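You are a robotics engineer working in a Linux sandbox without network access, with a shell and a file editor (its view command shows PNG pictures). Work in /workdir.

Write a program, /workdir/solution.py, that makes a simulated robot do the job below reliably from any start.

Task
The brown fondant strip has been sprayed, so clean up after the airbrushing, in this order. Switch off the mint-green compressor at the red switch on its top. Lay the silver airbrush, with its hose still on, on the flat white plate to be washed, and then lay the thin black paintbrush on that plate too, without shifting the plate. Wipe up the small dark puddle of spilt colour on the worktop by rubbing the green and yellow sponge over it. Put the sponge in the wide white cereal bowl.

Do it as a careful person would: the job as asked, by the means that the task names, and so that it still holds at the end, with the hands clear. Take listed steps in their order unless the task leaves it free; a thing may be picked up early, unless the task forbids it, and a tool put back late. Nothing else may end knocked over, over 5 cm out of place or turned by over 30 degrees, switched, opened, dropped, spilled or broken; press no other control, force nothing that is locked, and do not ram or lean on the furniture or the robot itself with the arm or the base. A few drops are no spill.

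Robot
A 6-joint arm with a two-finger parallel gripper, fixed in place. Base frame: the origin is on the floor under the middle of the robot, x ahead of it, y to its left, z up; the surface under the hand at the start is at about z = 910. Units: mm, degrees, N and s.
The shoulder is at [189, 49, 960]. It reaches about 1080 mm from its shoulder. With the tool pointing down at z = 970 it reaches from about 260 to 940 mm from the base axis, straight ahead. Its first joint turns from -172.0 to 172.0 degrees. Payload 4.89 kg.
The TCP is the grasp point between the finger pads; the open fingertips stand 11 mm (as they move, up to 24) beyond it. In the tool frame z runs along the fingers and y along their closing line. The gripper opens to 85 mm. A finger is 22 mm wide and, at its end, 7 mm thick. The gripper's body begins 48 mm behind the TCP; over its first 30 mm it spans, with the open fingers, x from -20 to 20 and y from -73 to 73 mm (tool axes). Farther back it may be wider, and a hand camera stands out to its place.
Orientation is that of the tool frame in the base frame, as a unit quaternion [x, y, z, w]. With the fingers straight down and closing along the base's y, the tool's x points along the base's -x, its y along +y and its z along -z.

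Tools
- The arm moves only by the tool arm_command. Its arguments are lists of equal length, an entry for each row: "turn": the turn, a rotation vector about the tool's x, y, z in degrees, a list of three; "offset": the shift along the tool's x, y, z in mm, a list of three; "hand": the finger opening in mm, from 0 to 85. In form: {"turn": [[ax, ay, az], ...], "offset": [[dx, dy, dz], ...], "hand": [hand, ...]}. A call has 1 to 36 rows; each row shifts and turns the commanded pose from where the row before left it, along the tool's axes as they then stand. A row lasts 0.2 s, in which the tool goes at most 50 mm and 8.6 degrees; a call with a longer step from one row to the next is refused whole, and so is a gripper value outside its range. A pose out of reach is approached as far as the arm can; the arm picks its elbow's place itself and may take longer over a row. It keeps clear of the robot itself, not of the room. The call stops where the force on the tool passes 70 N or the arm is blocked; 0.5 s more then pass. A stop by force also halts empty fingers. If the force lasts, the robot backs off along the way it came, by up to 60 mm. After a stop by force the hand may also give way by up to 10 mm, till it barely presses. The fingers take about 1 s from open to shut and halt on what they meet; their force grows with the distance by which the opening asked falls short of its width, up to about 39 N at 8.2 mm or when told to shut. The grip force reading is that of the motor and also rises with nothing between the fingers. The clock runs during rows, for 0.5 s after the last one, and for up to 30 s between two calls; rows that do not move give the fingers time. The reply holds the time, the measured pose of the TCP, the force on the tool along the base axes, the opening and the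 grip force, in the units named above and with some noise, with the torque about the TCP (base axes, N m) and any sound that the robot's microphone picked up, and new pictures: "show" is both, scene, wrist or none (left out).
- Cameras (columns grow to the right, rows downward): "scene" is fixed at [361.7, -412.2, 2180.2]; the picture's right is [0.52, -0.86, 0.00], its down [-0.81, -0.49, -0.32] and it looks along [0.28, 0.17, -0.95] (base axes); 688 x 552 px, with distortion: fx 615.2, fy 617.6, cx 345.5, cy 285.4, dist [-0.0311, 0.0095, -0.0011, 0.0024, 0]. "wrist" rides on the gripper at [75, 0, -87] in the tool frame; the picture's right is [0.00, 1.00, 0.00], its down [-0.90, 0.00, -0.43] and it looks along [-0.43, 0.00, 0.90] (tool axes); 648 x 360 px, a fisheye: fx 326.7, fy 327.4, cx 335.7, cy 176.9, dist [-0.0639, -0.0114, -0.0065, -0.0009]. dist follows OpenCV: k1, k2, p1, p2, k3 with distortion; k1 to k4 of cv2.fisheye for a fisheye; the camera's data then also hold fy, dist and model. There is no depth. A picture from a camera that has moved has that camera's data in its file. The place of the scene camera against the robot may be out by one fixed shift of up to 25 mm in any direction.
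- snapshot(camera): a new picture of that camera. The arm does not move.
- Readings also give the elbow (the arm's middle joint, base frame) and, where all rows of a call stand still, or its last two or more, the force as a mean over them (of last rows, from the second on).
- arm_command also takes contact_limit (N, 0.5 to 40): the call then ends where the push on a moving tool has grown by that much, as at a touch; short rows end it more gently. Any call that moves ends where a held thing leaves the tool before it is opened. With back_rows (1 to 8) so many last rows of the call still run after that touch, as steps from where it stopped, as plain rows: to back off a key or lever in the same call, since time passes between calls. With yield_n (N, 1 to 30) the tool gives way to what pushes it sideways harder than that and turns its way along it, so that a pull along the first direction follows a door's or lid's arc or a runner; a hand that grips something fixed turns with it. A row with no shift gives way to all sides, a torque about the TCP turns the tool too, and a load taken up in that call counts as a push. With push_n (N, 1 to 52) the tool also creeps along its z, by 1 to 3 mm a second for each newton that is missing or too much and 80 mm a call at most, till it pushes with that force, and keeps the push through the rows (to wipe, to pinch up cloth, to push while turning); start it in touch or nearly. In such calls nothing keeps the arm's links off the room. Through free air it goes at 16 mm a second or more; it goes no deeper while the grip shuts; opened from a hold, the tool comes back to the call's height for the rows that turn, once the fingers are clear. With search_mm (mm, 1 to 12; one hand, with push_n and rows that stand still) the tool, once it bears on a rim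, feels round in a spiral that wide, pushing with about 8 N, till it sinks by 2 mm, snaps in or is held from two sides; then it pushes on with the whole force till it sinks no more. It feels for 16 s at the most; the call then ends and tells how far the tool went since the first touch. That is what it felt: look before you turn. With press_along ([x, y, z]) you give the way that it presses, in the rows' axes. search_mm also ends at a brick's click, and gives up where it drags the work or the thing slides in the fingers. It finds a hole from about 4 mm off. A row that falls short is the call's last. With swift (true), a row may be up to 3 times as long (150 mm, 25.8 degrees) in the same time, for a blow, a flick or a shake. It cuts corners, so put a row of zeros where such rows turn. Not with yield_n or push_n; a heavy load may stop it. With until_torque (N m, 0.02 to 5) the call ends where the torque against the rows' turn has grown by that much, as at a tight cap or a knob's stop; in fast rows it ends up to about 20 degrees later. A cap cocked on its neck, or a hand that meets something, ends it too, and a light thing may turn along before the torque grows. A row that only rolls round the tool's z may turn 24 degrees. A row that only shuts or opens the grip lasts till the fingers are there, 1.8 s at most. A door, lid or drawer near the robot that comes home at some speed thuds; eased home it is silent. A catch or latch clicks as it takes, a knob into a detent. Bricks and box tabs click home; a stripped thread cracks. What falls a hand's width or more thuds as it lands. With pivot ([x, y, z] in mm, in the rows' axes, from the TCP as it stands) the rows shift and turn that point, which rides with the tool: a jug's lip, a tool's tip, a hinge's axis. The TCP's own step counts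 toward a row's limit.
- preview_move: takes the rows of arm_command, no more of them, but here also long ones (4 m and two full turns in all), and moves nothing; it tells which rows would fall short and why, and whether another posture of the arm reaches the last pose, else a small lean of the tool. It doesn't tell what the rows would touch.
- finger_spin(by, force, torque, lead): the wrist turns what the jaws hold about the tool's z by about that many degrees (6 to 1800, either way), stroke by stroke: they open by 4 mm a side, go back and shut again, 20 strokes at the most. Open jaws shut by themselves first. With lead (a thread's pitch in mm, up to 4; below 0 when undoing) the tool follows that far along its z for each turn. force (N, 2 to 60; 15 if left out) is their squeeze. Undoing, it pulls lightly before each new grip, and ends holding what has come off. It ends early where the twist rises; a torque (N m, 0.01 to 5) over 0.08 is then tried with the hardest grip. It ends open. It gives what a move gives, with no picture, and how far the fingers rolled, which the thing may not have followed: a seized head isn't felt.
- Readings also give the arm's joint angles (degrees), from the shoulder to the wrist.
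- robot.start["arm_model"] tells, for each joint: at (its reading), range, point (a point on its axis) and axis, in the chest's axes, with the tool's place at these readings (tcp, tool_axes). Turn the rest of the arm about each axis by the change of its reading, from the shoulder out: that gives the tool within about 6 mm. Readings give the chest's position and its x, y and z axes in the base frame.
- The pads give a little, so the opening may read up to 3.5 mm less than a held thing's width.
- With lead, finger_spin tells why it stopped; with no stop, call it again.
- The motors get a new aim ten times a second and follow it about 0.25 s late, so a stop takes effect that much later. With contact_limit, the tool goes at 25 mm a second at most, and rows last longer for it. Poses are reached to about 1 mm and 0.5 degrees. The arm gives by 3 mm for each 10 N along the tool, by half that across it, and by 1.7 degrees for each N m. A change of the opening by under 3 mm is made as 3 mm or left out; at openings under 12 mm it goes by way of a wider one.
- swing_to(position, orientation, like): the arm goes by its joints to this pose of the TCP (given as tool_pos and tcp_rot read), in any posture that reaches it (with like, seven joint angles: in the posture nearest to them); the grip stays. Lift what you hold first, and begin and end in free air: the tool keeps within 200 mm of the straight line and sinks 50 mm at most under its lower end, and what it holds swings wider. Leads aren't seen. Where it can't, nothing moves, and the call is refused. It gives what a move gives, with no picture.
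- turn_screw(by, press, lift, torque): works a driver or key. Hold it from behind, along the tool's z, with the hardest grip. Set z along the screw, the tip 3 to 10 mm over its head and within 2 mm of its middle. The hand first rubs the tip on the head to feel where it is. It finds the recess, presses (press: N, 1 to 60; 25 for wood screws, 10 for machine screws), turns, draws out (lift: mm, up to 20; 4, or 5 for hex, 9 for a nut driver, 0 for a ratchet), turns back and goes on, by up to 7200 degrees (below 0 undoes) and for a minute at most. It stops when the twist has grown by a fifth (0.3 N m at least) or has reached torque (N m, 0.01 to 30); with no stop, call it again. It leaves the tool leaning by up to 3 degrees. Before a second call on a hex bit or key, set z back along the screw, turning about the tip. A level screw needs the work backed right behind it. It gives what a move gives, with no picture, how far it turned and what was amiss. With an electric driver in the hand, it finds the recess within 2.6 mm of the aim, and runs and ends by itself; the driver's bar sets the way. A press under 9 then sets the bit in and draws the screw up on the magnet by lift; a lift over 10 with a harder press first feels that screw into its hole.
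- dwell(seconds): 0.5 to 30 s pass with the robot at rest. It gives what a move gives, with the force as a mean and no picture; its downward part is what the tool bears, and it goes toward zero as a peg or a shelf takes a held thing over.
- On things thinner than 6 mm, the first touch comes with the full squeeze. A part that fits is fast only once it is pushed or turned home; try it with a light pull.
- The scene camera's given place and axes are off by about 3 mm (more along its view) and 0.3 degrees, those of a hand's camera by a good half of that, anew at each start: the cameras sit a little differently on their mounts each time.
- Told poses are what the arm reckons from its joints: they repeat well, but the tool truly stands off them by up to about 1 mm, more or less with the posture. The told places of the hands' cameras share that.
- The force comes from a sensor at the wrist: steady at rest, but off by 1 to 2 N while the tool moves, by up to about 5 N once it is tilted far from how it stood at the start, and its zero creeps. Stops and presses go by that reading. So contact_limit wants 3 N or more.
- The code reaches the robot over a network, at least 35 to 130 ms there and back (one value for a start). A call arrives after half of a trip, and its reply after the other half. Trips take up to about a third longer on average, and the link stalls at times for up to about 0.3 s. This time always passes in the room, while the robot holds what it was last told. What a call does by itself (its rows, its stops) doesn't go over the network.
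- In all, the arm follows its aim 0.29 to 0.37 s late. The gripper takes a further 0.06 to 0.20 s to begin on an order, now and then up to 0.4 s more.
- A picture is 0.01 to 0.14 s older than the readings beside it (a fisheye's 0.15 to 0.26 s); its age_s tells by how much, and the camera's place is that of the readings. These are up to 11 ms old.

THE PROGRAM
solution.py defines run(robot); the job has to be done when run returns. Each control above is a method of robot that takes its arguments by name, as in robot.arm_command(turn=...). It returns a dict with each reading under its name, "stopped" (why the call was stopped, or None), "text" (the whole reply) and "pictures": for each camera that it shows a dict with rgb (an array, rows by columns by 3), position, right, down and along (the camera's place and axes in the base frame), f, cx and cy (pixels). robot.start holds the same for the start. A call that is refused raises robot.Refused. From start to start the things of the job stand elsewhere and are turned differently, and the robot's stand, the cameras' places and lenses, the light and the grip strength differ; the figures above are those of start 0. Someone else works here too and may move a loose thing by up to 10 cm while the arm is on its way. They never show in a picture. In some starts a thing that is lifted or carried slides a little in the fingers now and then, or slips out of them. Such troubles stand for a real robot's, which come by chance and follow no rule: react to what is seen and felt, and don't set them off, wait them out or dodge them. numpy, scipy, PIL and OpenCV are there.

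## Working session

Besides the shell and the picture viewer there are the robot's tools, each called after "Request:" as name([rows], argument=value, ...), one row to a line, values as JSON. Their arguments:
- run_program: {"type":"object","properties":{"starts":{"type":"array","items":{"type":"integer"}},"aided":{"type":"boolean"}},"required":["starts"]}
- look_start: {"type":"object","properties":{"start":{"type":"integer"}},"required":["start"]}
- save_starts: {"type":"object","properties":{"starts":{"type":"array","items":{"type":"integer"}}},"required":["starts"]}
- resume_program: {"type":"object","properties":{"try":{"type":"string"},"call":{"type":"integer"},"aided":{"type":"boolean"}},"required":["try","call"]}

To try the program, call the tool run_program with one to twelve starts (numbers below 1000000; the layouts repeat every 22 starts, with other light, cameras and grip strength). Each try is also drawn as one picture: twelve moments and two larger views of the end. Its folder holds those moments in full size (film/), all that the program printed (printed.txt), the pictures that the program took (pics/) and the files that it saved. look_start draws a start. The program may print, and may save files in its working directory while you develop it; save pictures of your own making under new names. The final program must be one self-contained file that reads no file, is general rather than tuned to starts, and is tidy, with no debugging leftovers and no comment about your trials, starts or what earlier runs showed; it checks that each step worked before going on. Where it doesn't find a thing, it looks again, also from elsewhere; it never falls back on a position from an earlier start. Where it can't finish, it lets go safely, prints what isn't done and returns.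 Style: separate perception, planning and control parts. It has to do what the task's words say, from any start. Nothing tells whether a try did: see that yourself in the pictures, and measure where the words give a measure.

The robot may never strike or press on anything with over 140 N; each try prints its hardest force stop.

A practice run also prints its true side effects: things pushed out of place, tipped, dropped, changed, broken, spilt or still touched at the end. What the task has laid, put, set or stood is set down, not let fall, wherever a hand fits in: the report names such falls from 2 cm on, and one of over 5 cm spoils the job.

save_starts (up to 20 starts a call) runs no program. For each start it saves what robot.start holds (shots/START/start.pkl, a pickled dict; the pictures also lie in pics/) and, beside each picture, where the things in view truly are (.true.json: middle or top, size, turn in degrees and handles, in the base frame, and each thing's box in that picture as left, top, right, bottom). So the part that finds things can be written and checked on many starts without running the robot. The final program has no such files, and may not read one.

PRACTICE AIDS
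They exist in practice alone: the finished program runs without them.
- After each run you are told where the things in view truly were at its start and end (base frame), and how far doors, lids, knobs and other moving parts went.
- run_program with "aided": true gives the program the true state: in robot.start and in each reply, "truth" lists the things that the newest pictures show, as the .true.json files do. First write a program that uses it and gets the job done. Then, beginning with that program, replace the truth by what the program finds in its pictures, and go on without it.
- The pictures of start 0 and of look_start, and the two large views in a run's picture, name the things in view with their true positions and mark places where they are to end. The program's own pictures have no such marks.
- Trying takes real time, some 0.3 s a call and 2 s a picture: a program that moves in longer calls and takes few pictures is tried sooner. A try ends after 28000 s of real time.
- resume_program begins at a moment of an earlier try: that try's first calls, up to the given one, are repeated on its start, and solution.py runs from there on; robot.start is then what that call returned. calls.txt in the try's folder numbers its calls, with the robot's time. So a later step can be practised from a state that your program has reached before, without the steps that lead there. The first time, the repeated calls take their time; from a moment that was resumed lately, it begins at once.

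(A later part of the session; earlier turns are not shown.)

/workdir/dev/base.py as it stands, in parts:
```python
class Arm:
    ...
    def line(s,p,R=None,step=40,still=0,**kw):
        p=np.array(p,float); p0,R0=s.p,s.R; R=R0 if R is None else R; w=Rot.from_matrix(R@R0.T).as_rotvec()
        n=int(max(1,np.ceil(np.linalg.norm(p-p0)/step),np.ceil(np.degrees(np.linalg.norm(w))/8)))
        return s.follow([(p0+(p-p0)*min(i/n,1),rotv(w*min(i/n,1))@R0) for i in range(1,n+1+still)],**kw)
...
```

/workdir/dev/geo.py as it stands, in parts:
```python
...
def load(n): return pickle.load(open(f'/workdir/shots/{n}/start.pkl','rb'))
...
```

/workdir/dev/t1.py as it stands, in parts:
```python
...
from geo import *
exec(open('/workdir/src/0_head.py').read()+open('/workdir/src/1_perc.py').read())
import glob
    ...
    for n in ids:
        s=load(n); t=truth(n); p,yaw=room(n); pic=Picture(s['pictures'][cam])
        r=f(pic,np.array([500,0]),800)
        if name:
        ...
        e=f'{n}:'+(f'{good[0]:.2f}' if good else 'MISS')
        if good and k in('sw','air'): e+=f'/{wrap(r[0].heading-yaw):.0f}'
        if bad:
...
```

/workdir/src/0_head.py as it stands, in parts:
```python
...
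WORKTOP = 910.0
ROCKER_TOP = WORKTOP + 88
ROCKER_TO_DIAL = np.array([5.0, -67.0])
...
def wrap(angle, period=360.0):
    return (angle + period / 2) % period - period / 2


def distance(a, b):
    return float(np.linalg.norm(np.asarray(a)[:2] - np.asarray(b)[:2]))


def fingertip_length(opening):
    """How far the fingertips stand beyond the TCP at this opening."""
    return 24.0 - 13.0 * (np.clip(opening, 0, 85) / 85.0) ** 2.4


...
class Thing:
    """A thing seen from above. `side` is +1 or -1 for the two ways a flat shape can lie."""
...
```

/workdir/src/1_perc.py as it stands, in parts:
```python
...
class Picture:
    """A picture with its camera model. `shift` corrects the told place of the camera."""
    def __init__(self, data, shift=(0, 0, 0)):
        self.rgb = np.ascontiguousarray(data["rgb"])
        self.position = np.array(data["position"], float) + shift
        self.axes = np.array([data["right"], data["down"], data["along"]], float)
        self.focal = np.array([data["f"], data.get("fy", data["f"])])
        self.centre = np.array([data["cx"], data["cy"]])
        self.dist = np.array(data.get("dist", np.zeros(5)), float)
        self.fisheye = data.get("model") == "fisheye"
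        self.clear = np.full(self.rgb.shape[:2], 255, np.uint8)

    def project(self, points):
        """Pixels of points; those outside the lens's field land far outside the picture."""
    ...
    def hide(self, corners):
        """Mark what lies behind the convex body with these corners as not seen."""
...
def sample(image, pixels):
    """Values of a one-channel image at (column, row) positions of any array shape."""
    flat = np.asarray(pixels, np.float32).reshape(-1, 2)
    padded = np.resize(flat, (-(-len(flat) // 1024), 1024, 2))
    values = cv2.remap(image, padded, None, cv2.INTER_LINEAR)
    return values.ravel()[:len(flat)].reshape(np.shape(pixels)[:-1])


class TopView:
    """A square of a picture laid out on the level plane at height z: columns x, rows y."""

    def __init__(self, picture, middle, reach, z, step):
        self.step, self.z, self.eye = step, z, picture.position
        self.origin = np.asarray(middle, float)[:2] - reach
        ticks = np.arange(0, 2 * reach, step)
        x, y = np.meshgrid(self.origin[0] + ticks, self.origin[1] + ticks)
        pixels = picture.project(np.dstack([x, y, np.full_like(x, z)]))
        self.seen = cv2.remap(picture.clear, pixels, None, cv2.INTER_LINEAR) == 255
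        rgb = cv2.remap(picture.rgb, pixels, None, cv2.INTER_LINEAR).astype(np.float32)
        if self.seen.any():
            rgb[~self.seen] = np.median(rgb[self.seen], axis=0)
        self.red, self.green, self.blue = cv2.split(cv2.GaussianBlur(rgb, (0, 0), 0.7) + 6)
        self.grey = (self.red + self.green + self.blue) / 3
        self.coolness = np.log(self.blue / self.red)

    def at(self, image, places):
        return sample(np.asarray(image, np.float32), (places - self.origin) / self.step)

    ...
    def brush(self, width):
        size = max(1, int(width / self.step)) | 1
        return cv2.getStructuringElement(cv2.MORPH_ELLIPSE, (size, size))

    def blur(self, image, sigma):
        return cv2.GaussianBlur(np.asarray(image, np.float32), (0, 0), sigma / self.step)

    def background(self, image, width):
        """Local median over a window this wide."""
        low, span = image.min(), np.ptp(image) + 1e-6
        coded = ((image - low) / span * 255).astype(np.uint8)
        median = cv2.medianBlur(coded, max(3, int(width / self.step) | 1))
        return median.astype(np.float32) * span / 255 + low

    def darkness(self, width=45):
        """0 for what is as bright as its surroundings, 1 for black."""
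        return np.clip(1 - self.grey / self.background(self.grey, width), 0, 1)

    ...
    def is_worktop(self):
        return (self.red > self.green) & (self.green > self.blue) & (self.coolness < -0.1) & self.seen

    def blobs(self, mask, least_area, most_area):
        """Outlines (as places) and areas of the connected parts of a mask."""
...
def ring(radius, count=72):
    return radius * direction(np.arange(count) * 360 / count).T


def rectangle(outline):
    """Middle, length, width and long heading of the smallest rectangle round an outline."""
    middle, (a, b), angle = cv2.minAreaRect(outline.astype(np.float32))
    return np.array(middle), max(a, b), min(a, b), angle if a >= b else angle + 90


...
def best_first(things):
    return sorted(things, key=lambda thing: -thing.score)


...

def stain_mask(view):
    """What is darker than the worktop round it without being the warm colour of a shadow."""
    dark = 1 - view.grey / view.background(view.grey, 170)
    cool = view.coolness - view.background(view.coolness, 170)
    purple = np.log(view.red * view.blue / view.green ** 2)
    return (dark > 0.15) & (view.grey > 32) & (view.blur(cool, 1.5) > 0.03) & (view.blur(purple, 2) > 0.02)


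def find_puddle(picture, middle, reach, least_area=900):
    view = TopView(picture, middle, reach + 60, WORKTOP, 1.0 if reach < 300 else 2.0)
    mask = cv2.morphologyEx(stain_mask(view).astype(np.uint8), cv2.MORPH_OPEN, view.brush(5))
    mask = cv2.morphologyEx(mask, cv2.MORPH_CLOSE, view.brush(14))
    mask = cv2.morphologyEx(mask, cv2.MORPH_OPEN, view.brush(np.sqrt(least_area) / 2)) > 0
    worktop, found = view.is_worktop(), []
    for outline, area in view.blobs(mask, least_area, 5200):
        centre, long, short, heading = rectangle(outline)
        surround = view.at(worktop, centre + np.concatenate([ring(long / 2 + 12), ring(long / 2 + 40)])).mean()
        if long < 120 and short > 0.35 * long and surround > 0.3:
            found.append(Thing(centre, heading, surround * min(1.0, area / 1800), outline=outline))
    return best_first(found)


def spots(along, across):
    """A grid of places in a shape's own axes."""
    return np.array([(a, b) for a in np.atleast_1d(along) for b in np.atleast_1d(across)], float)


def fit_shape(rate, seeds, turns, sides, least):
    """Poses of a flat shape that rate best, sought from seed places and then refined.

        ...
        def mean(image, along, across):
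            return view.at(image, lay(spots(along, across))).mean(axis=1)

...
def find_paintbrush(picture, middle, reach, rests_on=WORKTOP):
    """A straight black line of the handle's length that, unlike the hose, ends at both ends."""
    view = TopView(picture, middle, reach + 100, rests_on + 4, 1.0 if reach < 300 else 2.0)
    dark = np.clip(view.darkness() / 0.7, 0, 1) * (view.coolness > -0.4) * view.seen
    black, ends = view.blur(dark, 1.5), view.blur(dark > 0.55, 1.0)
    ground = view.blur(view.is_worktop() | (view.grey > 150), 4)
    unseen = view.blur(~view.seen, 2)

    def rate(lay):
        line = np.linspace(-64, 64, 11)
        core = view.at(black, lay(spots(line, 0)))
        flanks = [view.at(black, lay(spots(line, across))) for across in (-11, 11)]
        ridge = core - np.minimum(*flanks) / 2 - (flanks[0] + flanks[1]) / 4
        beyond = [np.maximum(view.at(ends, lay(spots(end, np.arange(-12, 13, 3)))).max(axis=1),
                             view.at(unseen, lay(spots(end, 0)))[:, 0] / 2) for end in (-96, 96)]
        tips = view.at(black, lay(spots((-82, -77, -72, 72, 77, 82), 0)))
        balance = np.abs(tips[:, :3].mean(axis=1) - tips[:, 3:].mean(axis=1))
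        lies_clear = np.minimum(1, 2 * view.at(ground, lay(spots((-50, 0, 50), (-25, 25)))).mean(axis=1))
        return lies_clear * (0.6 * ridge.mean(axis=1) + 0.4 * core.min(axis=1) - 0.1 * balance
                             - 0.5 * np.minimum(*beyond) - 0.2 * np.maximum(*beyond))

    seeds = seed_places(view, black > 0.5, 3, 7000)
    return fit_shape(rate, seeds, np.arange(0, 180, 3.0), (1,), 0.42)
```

View /workdir/view/a.png

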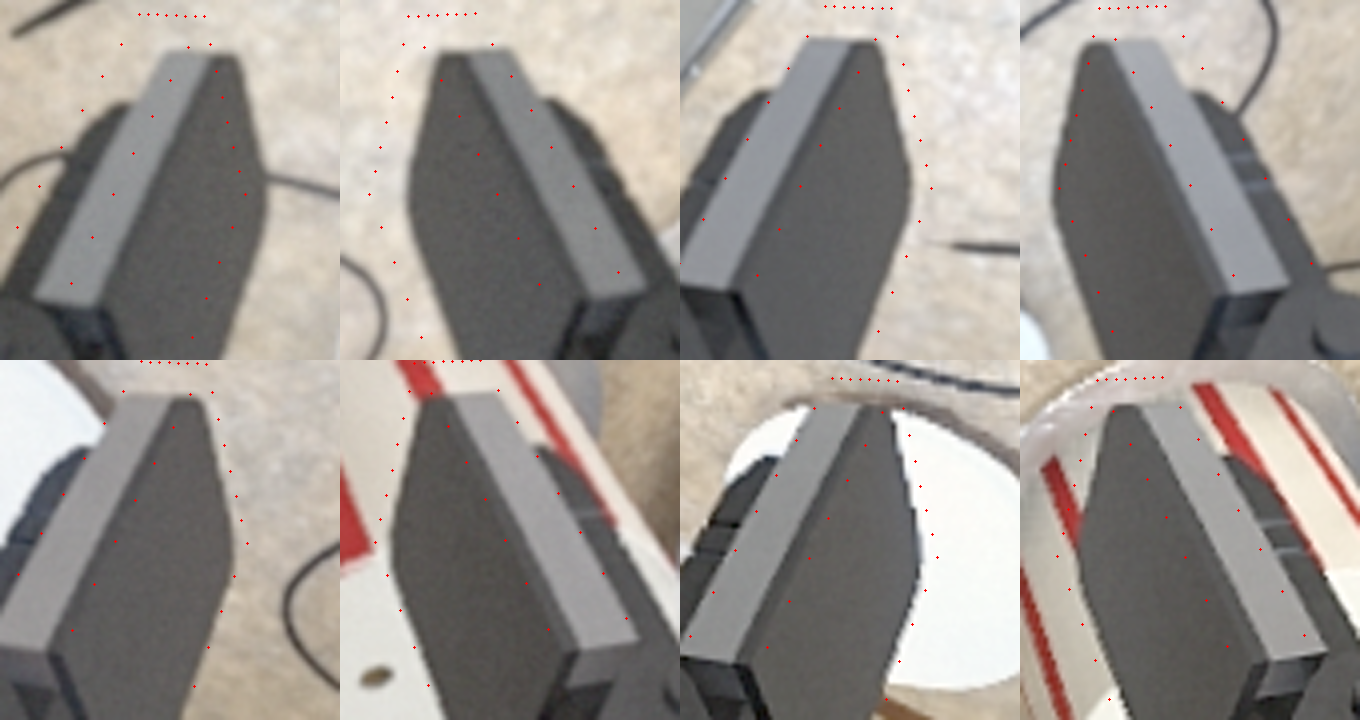

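```bash
cd /workdir/src; python3 - <<'E'
s=open('1_perc.py').read()
def rep(a,b):
    global s
    assert s.count(a)==1,(a,s.count(a)); s=s.replace(a,b)
rep('''class TopView:''','''def tool_to_base(reading, points):
    return Rotation.from_quat(reading["tcp_rot"]).apply(points) + reading["tool_pos"]


def wrist_picture(reading, shift):
    """The hand camera's picture with the fingers hidden; `shift` is in the tool's axes."""
    picture = Picture(reading["pictures"]["wrist"], Rotation.from_quat(reading["tcp_rot"]).apply(shift))
    inner, tip = reading["opening"] / 2, fingertip_length(reading["opening"])
    pad = [(x, y, z) for x in (-12, 13) for y, z in
           ((inner - 1.5, tip), (inner + 10, tip), (inner + 20, tip - 22), (inner - 1.5, tip - 45))]
    links = [(x, y, z) for x in (-20, 20) for y, z in
             ((inner - 3, tip - 42), (inner + 24, tip - 32), (72, -48), (inner / 2, -62), (66, -62))]
    for body in (pad, links):
        for side in (1, -1):
            picture.hide(tool_to_base(reading, np.array(body) * (1, side, 1)))
    return picture


def scene_picture(reading, links):
    """The fixed camera's picture with the arm's links (start, end, radius) hidden."""
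    picture = Picture(reading["pictures"]["scene"])
    ball = np.array([(x, y, z) for x in (-1, 0, 1) for y in (-1, 0, 1) for z in (-1, 0, 1) if x or y or z])
    ball = ball / np.linalg.norm(ball, axis=1, keepdims=True)
    for start, end, radius in links:
        picture.hide(np.r_[start + ball * radius, end + ball * radius])
    return picture


def wrist_camera_shift(reading):
    """How far the hand camera sits off its told place, from where it shows the open pads.

    The shift is in the tool's axes; it is None if the pads do not stand out.
    """
    picture = Picture(reading["pictures"]["wrist"])
    level = cv2.GaussianBlur(np.log(picture.rgb[..., 0].astype(np.float32) + 10), (0, 0), 0.8)
    inner, tip = reading["opening"] / 2 + 0.5, fingertip_length(reading["opening"]) - 4
    edges = [((11, inner + 1, tip), (11, inner + 5.5, tip), (0.4, 0, 0.4)),
             ((9, inner, tip), (-9, inner, tip), (0, -0.5, 0)),
             ((-11, inner, tip - 3), (-11, inner, tip - 25), (0, -0.5, 0)),
             ((11, inner + 6.5, tip - 2), (11, inner + 6.5, tip - 9), (0, 0.5, 0))]
    pairs = np.concatenate([np.linspace(a, b, 8)[:, None] + np.outer((1, -1), out) for a, b, out in edges])
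    pairs = np.concatenate([pairs, pairs * (1, -1, 1)])
    grid = np.stack(np.meshgrid(*[np.arange(-7, 8.0)] * 3), -1).reshape(-1, 3)
    shift = np.zeros(3)
    for size in (1.0, 0.15):
        shifts = shift + grid * size
        points = tool_to_base(reading, (pairs[None] - shifts[:, None, None]).reshape(-1, 3))
        values = sample(level, picture.project(points)).reshape(len(shifts), -1, 2)
        contrast = np.tanh((values[..., 0] - values[..., 1]) / 0.6).mean(axis=1)
        shift = shifts[contrast.argmax()]
    return shift if contrast.max() > 0.3 else None


class TopView:''')
rep('''        return (self.red > self.green) & (self.green > self.blue) & (self.coolness < -0.1) & self.seen
''','''        """The speckled tan surface, also where the lamp's glare pales it."""
        speckle = self.blur(np.minimum(np.abs(self.grey / self.blur(self.grey, 8) - 1), 0.04), 8)
        tan = (self.red > 0.98 * self.green) & (self.red > self.blue) & (self.red < 1.45 * self.green)
        return tan & ((self.coolness < -0.25) | (speckle > 0.014)) & self.seen
''')
a=s.index('def stain_mask'); b=s.index('def spots')
s=s[:a]+'''def find_puddle(picture, middle, reach, least_area=1200):
    """A dark purplish patch on the open worktop. Shadows are warmer and the hose is blacker."""
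    view = TopView(picture, middle, reach + 60, WORKTOP, 1.0 if reach < 300 else 2.0)
    dark = 1 - view.grey / view.background(view.grey, 170)
    cool = view.blur(view.coolness - view.background(view.coolness, 170), 1.5)
    purple = view.blur(np.log(view.red * view.blue / view.green ** 2), 2)
    purple -= view.background(np.clip(purple, -0.3, 0.3), 170)
    black = cv2.dilate((view.darkness(30) > 0.55).astype(np.uint8), view.brush(7)) > 0
    stain = ((dark > 0.17) | (purple > 0.08)) & (dark > -0.1) & (cool > -0.04) & (purple > 0.01) & ~black
    mask = cv2.morphologyEx(stain.astype(np.uint8), cv2.MORPH_OPEN, view.brush(4))
    mask = cv2.morphologyEx(mask, cv2.MORPH_CLOSE, view.brush(12))
    mask = cv2.morphologyEx(mask, cv2.MORPH_OPEN, view.brush(np.sqrt(least_area) / 2)) > 0
    worktop, found = view.is_worktop() & (np.abs(dark) < 0.3), []
    for outline, area in view.blobs(mask, least_area, 5200):
        centre, long, short, heading = rectangle(outline)
        inside = centre + (outline - centre) * 0.75
        depth = np.median(view.at(dark, inside))
        around = centre + np.concatenate([ring(long / 2 + gap) for gap in (12, 25, 40)])
        surround = view.at(worktop, around).sum() / max(view.at(view.seen, around).sum(), 100)
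        tint = np.clip(np.median(view.at(purple, inside)) / 0.07, 0, 1)
        if long < 120 and short > 0.35 * long and 0.13 < depth < 0.62 and surround > 0.35:
            found.append(Thing(centre, heading, surround * tint * min(1.0, area / 2000), outline=outline))
    return best_first(found)


'''+s[b:]
rep('''    dark = np.clip(view.darkness() / 0.7, 0, 1) * (view.coolness > -0.4) * view.seen
    black, ends = view.blur(dark, 1.5), view.blur(dark > 0.55, 1.0)
    ground = view.blur(view.is_worktop() | (view.grey > 150), 4)
''','''    not_brown = view.coolness > np.minimum(view.background(view.coolness, 45) - 0.12, -0.35)
    dark = np.clip(view.darkness() / 0.65, 0, 1) * not_brown * view.seen
    black, ends = view.blur(dark, 1.5), view.blur(dark > 0.55, 1.0)
    _, labels, boxes, _ = cv2.connectedComponentsWithStats((dark > 0.5).astype(np.uint8))
    alone = (np.hypot(boxes[:, 2], boxes[:, 3]) * view.step < 195)[labels]
    ground = view.blur(view.is_worktop() | (rests_on > WORKTOP) & (view.grey > 110), 4)
''')
rep('''        lies_clear = np.minimum(1, 2 * view.at(ground, lay(spots((-50, 0, 50), (-25, 25)))).mean(axis=1))
        return lies_clear * (0.6 * ridge.mean(axis=1) + 0.4 * core.min(axis=1) - 0.1 * balance
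                             - 0.5 * np.minimum(*beyond) - 0.2 * np.maximum(*beyond))
''','''        lies_clear = np.minimum(1, 1.6 * view.at(ground, lay(spots(line[::2], (-22, 22)))).mean(axis=1))
        return lies_clear * (0.6 * ridge.mean(axis=1) + 0.4 * core.min(axis=1) - 0.1 * balance
                             - 0.5 * np.minimum(*beyond) - 0.15 * np.maximum(*beyond)
                             + 0.15 * view.at(alone, lay(spots(0, (-1, 1)))).min(axis=1))
''')
rep('''        self.rgb = np.ascontiguousarray(data["rgb"])
''','''        self.rgb = np.ascontiguousarray(data["rgb"])
''')
rep('''        self.seen = cv2.remap(picture.clear, pixels, None, cv2.INTER_LINEAR) == 255
        rgb = cv2.remap(picture.rgb, pixels, None, cv2.INTER_LINEAR).astype(np.float32)
        if self.seen.any():
            rgb[~self.seen] = np.median(rgb[self.seen], axis=0)
''','''        self.seen = cv2.remap(picture.clear, pixels, None, cv2.INTER_LINEAR) == 255
        self.seen &= np.hypot(x, y) < WORK_RANGE
        rgb = cv2.remap(picture.rgb, pixels, None, cv2.INTER_LINEAR).astype(np.float32)
        if self.seen.any():
            rgb[~self.seen] = np.median(rgb[self.seen], axis=0)
''')
open('1_perc.py','w').write(s)
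s=open('0_head.py').read()
rep('''ROCKER_TOP =''','''WORK_RANGE = 1260.0
ROCKER_TOP =''')
open('0_head.py','w').write(s)
E
cat > 2_plan.py <<'E'


# ======================================================================================
# Planning
# ======================================================================================

class Kinematics:
    """The arm's joints, from the model that the robot tells at the start."""

    def __init__(self, start):
        model = start["arm_model"]
        chest, origin = np.array(start["chest axes"], float), np.array(start["chest position"], float)
        self.moving = [i for i, (low, high) in enumerate(model["range"]) if high > low]
        self.zero = np.array(model["at"])[self.moving]
        self.ranges = np.array(model["range"])[self.moving]
        self.points = np.array(model["point"])[self.moving] @ chest + origin
        self.axes = np.array(model["axis"])[self.moving] @ chest
        self.axes /= np.linalg.norm(self.axes, axis=1, keepdims=True)
        self.tcp = np.array(model["tcp"]) @ chest + origin
        self.tool = Rotation.from_matrix((np.array(model["tool_axes"]) @ chest).T).as_matrix()

    def joints(self, reading):
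        return np.array(reading["joint angles"], float)[self.moving]

    def forward(self, joints):
        """TCP, tool axes, and a point on and the direction of each joint's axis."""
        turns = Rotation.from_rotvec(self.axes * np.radians(joints - self.zero)[:, None]).as_matrix()
        turn, shift, points, axes = np.eye(3), np.zeros(3), [], []
        for point, axis, own in zip(self.points, self.axes, turns):
            points.append(turn @ point + shift)
            axes.append(turn @ axis)
            shift = shift + turn @ (point - own @ point)
            turn = turn @ own
        return turn @ self.tcp + shift, turn @ self.tool, np.array(points), np.array(axes)

    def links(self, joints):
        """The arm as capsules (start, end, radius), from the base to the hand."""
        tcp, tool, points, axes = self.forward(joints)
        elbow = points[2] + axes[2] * ((points[1] - points[2]) @ axes[2])
        wrist = points[5] + axes[5] * ((points[4] - points[5]) @ axes[5])
        chain = [points[0], points[1], elbow, points[2], points[3], points[4], wrist, tcp - 60 * tool[:, 2], tcp]
        return list(zip(chain, chain[1:], (85, 80, 80, 65, 70, 70, 75, 70))) + [
            (chain[-2], tcp + tool @ (85, 0, -95), 35)]
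E
cd ../dev; python3 - <<'E'
s=open('t1.py').read()
s=s.replace("open('/workdir/src/1_perc.py').read())","open('/workdir/src/1_perc.py').read()+open('/workdir/src/2_plan.py').read())")
s=s.replace("pic=Picture(s['pictures'][cam])","K=Kinematics(s); pic=scene_picture(s,K.links(K.joints(s))) if cam=='scene' else wrist_picture(s,wrist_camera_shift(s))")
s=s.replace("r=f(pic,np.array([500,0]),800)","r=[x for x in f(pic,np.array([500,0]),800) if np.linalg.norm(x.xy)<(1200 if k in('sw','air') else 1030)]")
s=s.replace("if good and k in('sw','air'): e+=f'/{wrap(r[0].heading-yaw):.0f}'","if good and cam=='wrist' and name: e+=f'/{min(distance(x.xy,c) for x in r):.0f}'")
open('t1.py','w').write(s)
E
python3 t1.py scene bo,pu,br; cat > t2.py <<'E'
from geo import *
exec(open('/workdir/src/0_head.py').read()+open('/workdir/src/1_perc.py').read())
S=[wrist_camera_shift(load(n)) for n in range(40) if n!=18]; print(sum(s is None for s in S)); S=np.array([s for s in S if s is not None]); print(S.mean(0),S.std(0)); print(S[:6])
E
python3 t2.py
```

```text
bo 0.2s 0:1.00 1:1.00 2:0.58 3:0.40 4:0.51 5:0.78 6:0.94 7:0.48 8:1.00 9:0.41 10:0.77 11:1.00 12:1.00 13:1.00 14:1.00 15:1.00 16:0.35 17:1.00 19:0.51 20:1.00 21:0.88 22:1.00 23:1.00 24:1.00 25:0.85 26:0.98 27:0.76 28:MISS 29:1.00 30:1.00 31:0.47 32:0.53 33:0.97 34:0.72 35:0.54 36:0.55 37:1.00 38:1.00 39:0.39
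pu 0.2s 0:0.65[!0.40@-242,75] 1:0.98[!0.33@-299,-235] 2:0.58 3:0.81 4:0.82[!0.54@-132,295] 5:0.69[!0.27@-248,82] 6:0.91[!0.48@-772,771] 7:0.56 8:0.95[!0.26@-101,198] 9:0.99[!0.45@-760,770] 10:0.85[!0.48@-275,89] 11:MISS[!0.19@-253,70] 12:0.90 13:0.80[!0.44@-92,174] 14:0.85[!0.37@-782,-30] 15:0.64[!0.27@-1074,-121] 16:0.85 17:0.85 19:0.81 20:0.78[!0.38@-93,167] 21:0.84[!0.33@-109,195] 22:MISS[!0.70@-503,890] 23:0.80 24:0.96 25:MISS[!0.32@-108,205] 26:0.90[!0.56@-274,57] 27:0.82[!0.19@-1114,-144] 28:0.65[!0.53@-188,-594] 29:0.98[!0.35@-88,199] 30:MISS[!0.23@-113,295] 31:0.69[!0.20@-767,-124] 32:0.96[!0.44@-124,231] 33:0.74[!0.47@-267,78] 34:0.95 35:0.91[!0.34@-99,211] 36:0.96[!0.28@-88,217] 37:0.51 38:0.91[!0.28@-260,65] 39:0.96[!0.28@-201,92]
br 0.4s 0:1.06[!0.65@-134,-138] 1:1.04[!0.60@-154,-114] 2:1.06[!0.64@-149,-134] 3:1.07[!0.58@-127,-126] 4:0.96[!0.60@-153,-139] 5:1.04[!0.60@-140,-125] 6:1.05[!0.67@-151,-125] 7:1.02[!0.60@-316,-608] 8:0.59[!0.74@-744,484] 9:1.06[!0.73@-136,-145] 10:1.02[!0.63@-731,-37] 11:1.08[!0.68@-731,478] 12:1.06[!0.67@-152,-120] 13:1.00[!0.59@-317,-638] 14:0.81[!0.56@-146,-124] 15:0.95[!0.49@-136,-121] 16:0.94[!0.62@-130,-127] 17:1.07[!0.66@-144,-116] 19:1.09[!0.67@-123,-131] 20:1.07[!0.64@-140,-144] 21:1.02[!0.60@-148,-121] 22:0.98[!0.53@-400,-194] 23:1.06[!0.64@-135,-119] 24:0.91[!0.61@-134,-140] 25:0.43[!0.61@-150,-120] 26:0.96[!0.91@-737,158] 27:1.03[!0.64@-157,-126] 28:1.07[!0.69@-122,-120] 29:0.97[!0.80@-729,-631] 30:1.07[!0.64@-743,460] 31:1.05[!0.63@-151,-126] 32:0.99[!0.60@-323,-615] 33:1.08[!0.74@-728,-30] 34:1.06[!0.63@-132,-127] 35:0.99[!0.59@-141,-114] 36:1.06[!0.80@-727,132] 37:1.08[!0.64@-124,-130] 38:0.46[!0.71@-740,474] 39:0.98[!0.60@-119,-133]
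0
[ 0.88717949  0.22948718 -3.07179487] [1.44042898 1.46001045 1.93224311]
[[ 2.55 -3.3  -2.4 ]
 [ 2.45  1.55 -2.9 ]
 [ 1.   -0.15 -0.7 ]
 [-0.7  -0.3  -0.55]
 [ 1.6   0.45 -2.9 ]
 [-1.15  2.45 -1.55]]
```

```bash
cd /workdir/src; cat > ../dev/ed.py <<'E'
class Ed:
    def __init__(s,f): s.f='/workdir/src/'+f; s.s=open(s.f).read()
    def rep(s,a,b):
        assert s.s.count(a)==1,(a,s.s.count(a)); s.s=s.s.replace(a,b); s.save()
    def between(s,a,b,new):
        i=s.s.index(a); j=s.s.index(b,i) if b else len(s.s); s.s=s.s[:i]+new+s.s[j:]; s.save()
    def save(s): open(s.f,'w').write(s.s)
E
cd ../dev; python3 - <<'E'
from ed import Ed
e=Ed('1_perc.py')
e.between('    inner, tip = reading["opening"] / 2 + 0.5','    pairs = np.conc','''    inner, tip = reading["opening"] / 2 + 0.5, fingertip_length(reading["opening"]) - 1
    front, back, outer = 10.2, -11.8, inner + 6.5
    edges = [((front, inner + 1, tip), (front, outer - 1, tip), (0.4, 0, 0.4)),
             ((front - 2, inner, tip), (back + 2, inner, tip), (0, -0.5, 0)),
             ((back, inner, tip - 3), (back, inner, tip - 25), (0, -0.5, 0)),
             ((front, outer, tip - 2), (front, outer, tip - 9), (0, 0.5, 0))]
''')
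e.between('    worktop, found = view.is_worktop() & (np','def spots','''    worktop, found = view.is_worktop(), []
    plain = (np.abs(dark) < 0.25) & (np.abs(purple) < 0.07) & (np.abs(cool) < 0.22) & view.seen
    for outline, area in view.blobs(mask, least_area, 5200):
        centre, long, short, heading = rectangle(outline)
        inside = centre + (outline - centre) * 0.75
        around = centre + np.concatenate([ring(long / 2 + gap) for gap in (8, 18, 28)])
        shown = max(view.at(view.seen, around).sum(), 0.6 * len(around))
        tint = np.clip(np.median(view.at(purple, inside)) / 0.05, 0, 1)
        score = (view.at(plain, around).sum() / shown) ** 2 * tint * min(1.0, area / (1.5 * least_area))
        if (long < 120 and short > 0.35 * long and 0.13 < np.median(view.at(dark, inside)) < 0.62
                and view.at(worktop, around).sum() > 0.3 * shown and score > 0.35):
            found.append(Thing(centre, heading, score, outline=outline))
    return best_first(found)


''')
e.rep('''        lies_clear = np.minimum(1, 1.6 * view.at(ground, lay(spots(line[::2], (-22, 22)))).mean(axis=1))
''','''        sides = [lay(spots(line[::2], (across, 1.6 * across))) for across in (-16, 16)]
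        lies_clear = np.minimum(1, 2 * np.minimum(*[view.at(ground, side).mean(axis=1) for side in sides]))
        hues = [np.median(view.at(view.coolness, side), axis=1) for side in sides]
        lies_clear *= np.clip(1.4 - np.abs(hues[0] - hues[1]) / 0.25, 0.3, 1)
''')
E
python3 t2.py | head -2; python3 t1.py scene pu,br;  python3 t1.py wrist pl,bo,sp,pu,br
```

```text
0
[ 0.19358974  0.27307692 -0.20897436] [1.51387512 1.45698346 2.14110778]
pu 0.2s 0:0.89 1:1.00[!0.42@-299,-235] 2:1.00 3:0.95 4:0.96 5:0.44[!0.42@-248,82] 6:1.00[!0.60@-219,-585] 7:1.00 8:1.00 9:1.00[!0.48@-1089,-65] 10:1.00[!0.58@-275,89] 11:MISS 12:0.96 13:0.96 14:0.71 15:0.95[!0.54@-1074,-121] 16:0.97[!0.73@-1086,-87] 17:0.98 19:1.00 20:1.00[!0.47@-399,-331] 21:1.00 22:MISS[!0.90@-503,890] 23:0.96 24:0.95 25:MISS 26:0.86[!0.55@-274,57] 27:0.95[!0.43@-1114,-144] 28:1.00[!0.66@-188,-594] 29:1.00 30:MISS 31:0.96 32:1.00[!0.77@-1127,44] 33:1.00[!0.65@-740,-171] 34:0.96 35:0.95 36:1.00 37:0.76 38:0.91 39:0.95
br 0.5s 0:1.06[!0.65@-134,-138] 1:1.04[!0.60@-154,-114] 2:1.06[!0.64@-149,-134] 3:1.07[!0.58@-127,-126] 4:0.96[!0.60@-153,-139] 5:1.04[!0.60@-140,-125] 6:1.05[!0.67@-151,-125] 7:1.02[!0.60@-316,-608] 8:0.59[!0.64@-156,-131] 9:1.06[!0.73@-136,-145] 10:1.02[!0.59@-141,-113] 11:1.08[!0.63@-314,-629] 12:0.94[!0.67@-152,-120] 13:1.00[!0.59@-317,-638] 14:0.81[!0.56@-146,-124] 15:0.95[!0.49@-136,-121] 16:0.94[!0.62@-130,-127] 17:1.07[!0.66@-144,-116] 19:1.09[!0.67@-123,-131] 20:1.07[!0.64@-140,-144] 21:1.02[!0.60@-148,-121] 22:0.98[!0.53@-400,-194] 23:1.06[!0.64@-135,-119] 24:0.91[!0.61@-134,-140] 25:0.43[!0.61@-150,-120] 26:0.96[!0.69@-135,-144] 27:1.03[!0.64@-157,-126] 28:1.07[!0.69@-122,-120] 29:0.97[!0.69@-730,-240] 30:1.07[!0.63@-148,-132] 31:1.05[!0.63@-151,-126] 32:0.99[!0.60@-323,-615] 33:1.08[!0.60@-136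,-124] 34:1.06[!0.63@-132,-127] 35:0.99[!0.59@-141,-114] 36:1.06[!0.73@-727,-67] 37:1.08[!0.64@-124,-130] 38:0.46[!0.54@-147,-141] 39:0.98[!0.60@-119,-133]
pl 0.2s 0:0.97/2 1:0.78/3 2:0.38/5 3:0.41/5 4:MISS 5:MISS 6:0.96/1 7:0.82/6 8:MISS 9:0.46/1 10:0.46/4 11:MISS 12:MISS 13:MISS 14:MISS 15:0.59/6 16:MISS 17:MISS 19:0.56/4 20:MISS 21:0.37/5 22:0.39/1 23:0.40/4 24:1.00/6 25:0.46/1 26:0.54/6[!0.27@-501,66] 27:0.35/3 28:0.58/1 29:0.37/9 30:0.97/3 31:0.33/2 32:MISS 33:MISS 34:0.70/1 35:MISS 36:MISS 37:0.87/4 38:0.83/7 39:0.46/2
bo 0.2s 0:0.82/3 1:0.94/3 2:0.94/1 3:0.99/3 4:1.00/3 5:0.99/2 6:0.92/1 7:1.00/3 8:0.47/4 9:0.95/3 10:1.00/2 11:MISS 12:MISS 13:0.47/2 14:0.93/4 15:0.78/1[!0.32@-864,93] 16:0.99/1 17:0.98/1 19:1.00/1[!0.23@-1031,18] 20:1.00/1 21:1.00/3 22:0.79/2 23:0.81/2 24:0.94/4 25:1.00/2 26:0.41/4 27:0.75/3 28:1.00/0 29:1.00/2 30:0.72/2 31:1.00/1 32:0.50/0 33:MISS 34:0.37/5 35:0.60/3 36:1.00/3 37:0.86/4 38:0.73/3 39:1.00/2
sp 0.1s 0:0.93/1 1:0.92/2 2:0.94/2 3:0.94/2 4:0.90/2 5:0.91/1 6:0.94/2 7:0.93/3 8:MISS 9:0.91/2 10:MISS 11:0.93/2 12:MISS 13:0.87/1 14:0.92/3 15:0.92/3 16:0.86/1 17:0.92/1 19:0.93/2 20:0.98/1 21:0.95/2 22:0.96/3 23:0.92/1 24:0.90/4 25:0.94/3 26:0.92/2 27:0.91/1 28:0.94/0 29:0.93/2 30:0.92/2 31:0.89/2 32:0.93/1 33:0.93/2 34:0.85/5 35:0.91/2 36:0.93/2 37:0.95/2 38:0.94/2 39:0.95/0
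pu 0.2s 0:0.95[!0.39@-199,568] 1:1.00 2:1.00[!0.40@-397,-310] 3:0.90[!0.54@-299,84] 4:1.00 5:0.97[!0.82@-337,85] 6:1.00[!0.57@-399,-300] 7:0.92 8:0.51[!0.54@-203,-610] 9:0.94[!0.55@-352,404] 10:MISS[!0.42@-985,-69] 11:1.00 12:1.00 13:1.00 14:1.00[!0.47@-347,405] 15:MISS 16:1.00[!0.37@-746,464] 17:0.72 19:MISS[!0.42@-364,-262] 20:1.00[!0.70@-517,894] 21:1.00[!0.37@-751,-69] 22:MISS 23:MISS 24:1.00[!0.72@-398,-307] 25:0.88[!0.58@-763,-846] 26:1.00 27:0.98 28:1.00 29:MISS 30:1.00[!0.56@-345,414] 31:0.79 32:MISS[!0.87@-751,35] 33:1.00 34:1.00 35:1.00 36:1.00[!0.40@-766,628] 37:0.88[!0.71@-748,430] 38:1.00[!0.55@-746,219] 39:0.78
br 0.4s 0:0.99/2[!0.59@-409,-191] 1:0.95/5[!0.44@-409,-206] 2:0.47/13[!0.61@-144,-136] 3:1.08/3[!0.72@-138,-128] 4:0.96/6[!0.60@-147,-132] 5:0.49/2[!0.57@-142,-131] 6:0.91/4[!0.60@-738,-110] 7:MISS[!0.48@-284,-114] 8:1.03/2 9:1.10/6[!0.71@-142,-133] 10:MISS[!0.64@-151,-139] 11:MISS[!0.47@-408,-191] 12:1.08/8[!0.66@-141,-130] 13:MISS[!0.50@-315,-627] 14:0.92/2[!0.73@-145,-132] 15:1.06/4[!0.51@-320,-624] 16:1.04/4[!0.71@-143,-135] 17:MISS[!0.71@-141,-132] 19:MISS[!0.57@-280,-118] 20:MISS[!0.45@-407,-182] 21:1.01/5[!0.55@-738,-312] 22:0.87/2[!0.54@-409,-193] 23:1.10/5[!0.59@-737,-59] 24:1.07/8[!0.69@-748,-394] 25:1.06/6[!0.59@-143,-135] 26:0.89/5[!0.47@-820,-184] 27:1.02/3[!0.69@-137,-132] 28:0.88/2[!0.69@-138,-131] 29:MISS[!0.48@-148,-134] 30:1.08/2[!0.80@-738,-108] 31:0.49/13[!0.73@-142,-135] 32:MISS[!0.62@-141,-136] 33:1.06/8[!0.67@-137,-132] 34:MISS 35:MISS 36:0.56/9[!0.58@-148,-135] 37:0.95/4[!0.57@-746,-385] 38:1.03/3[!0.54@-738,-133] 39:0.73/7[!0.76@-142,-132]
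```

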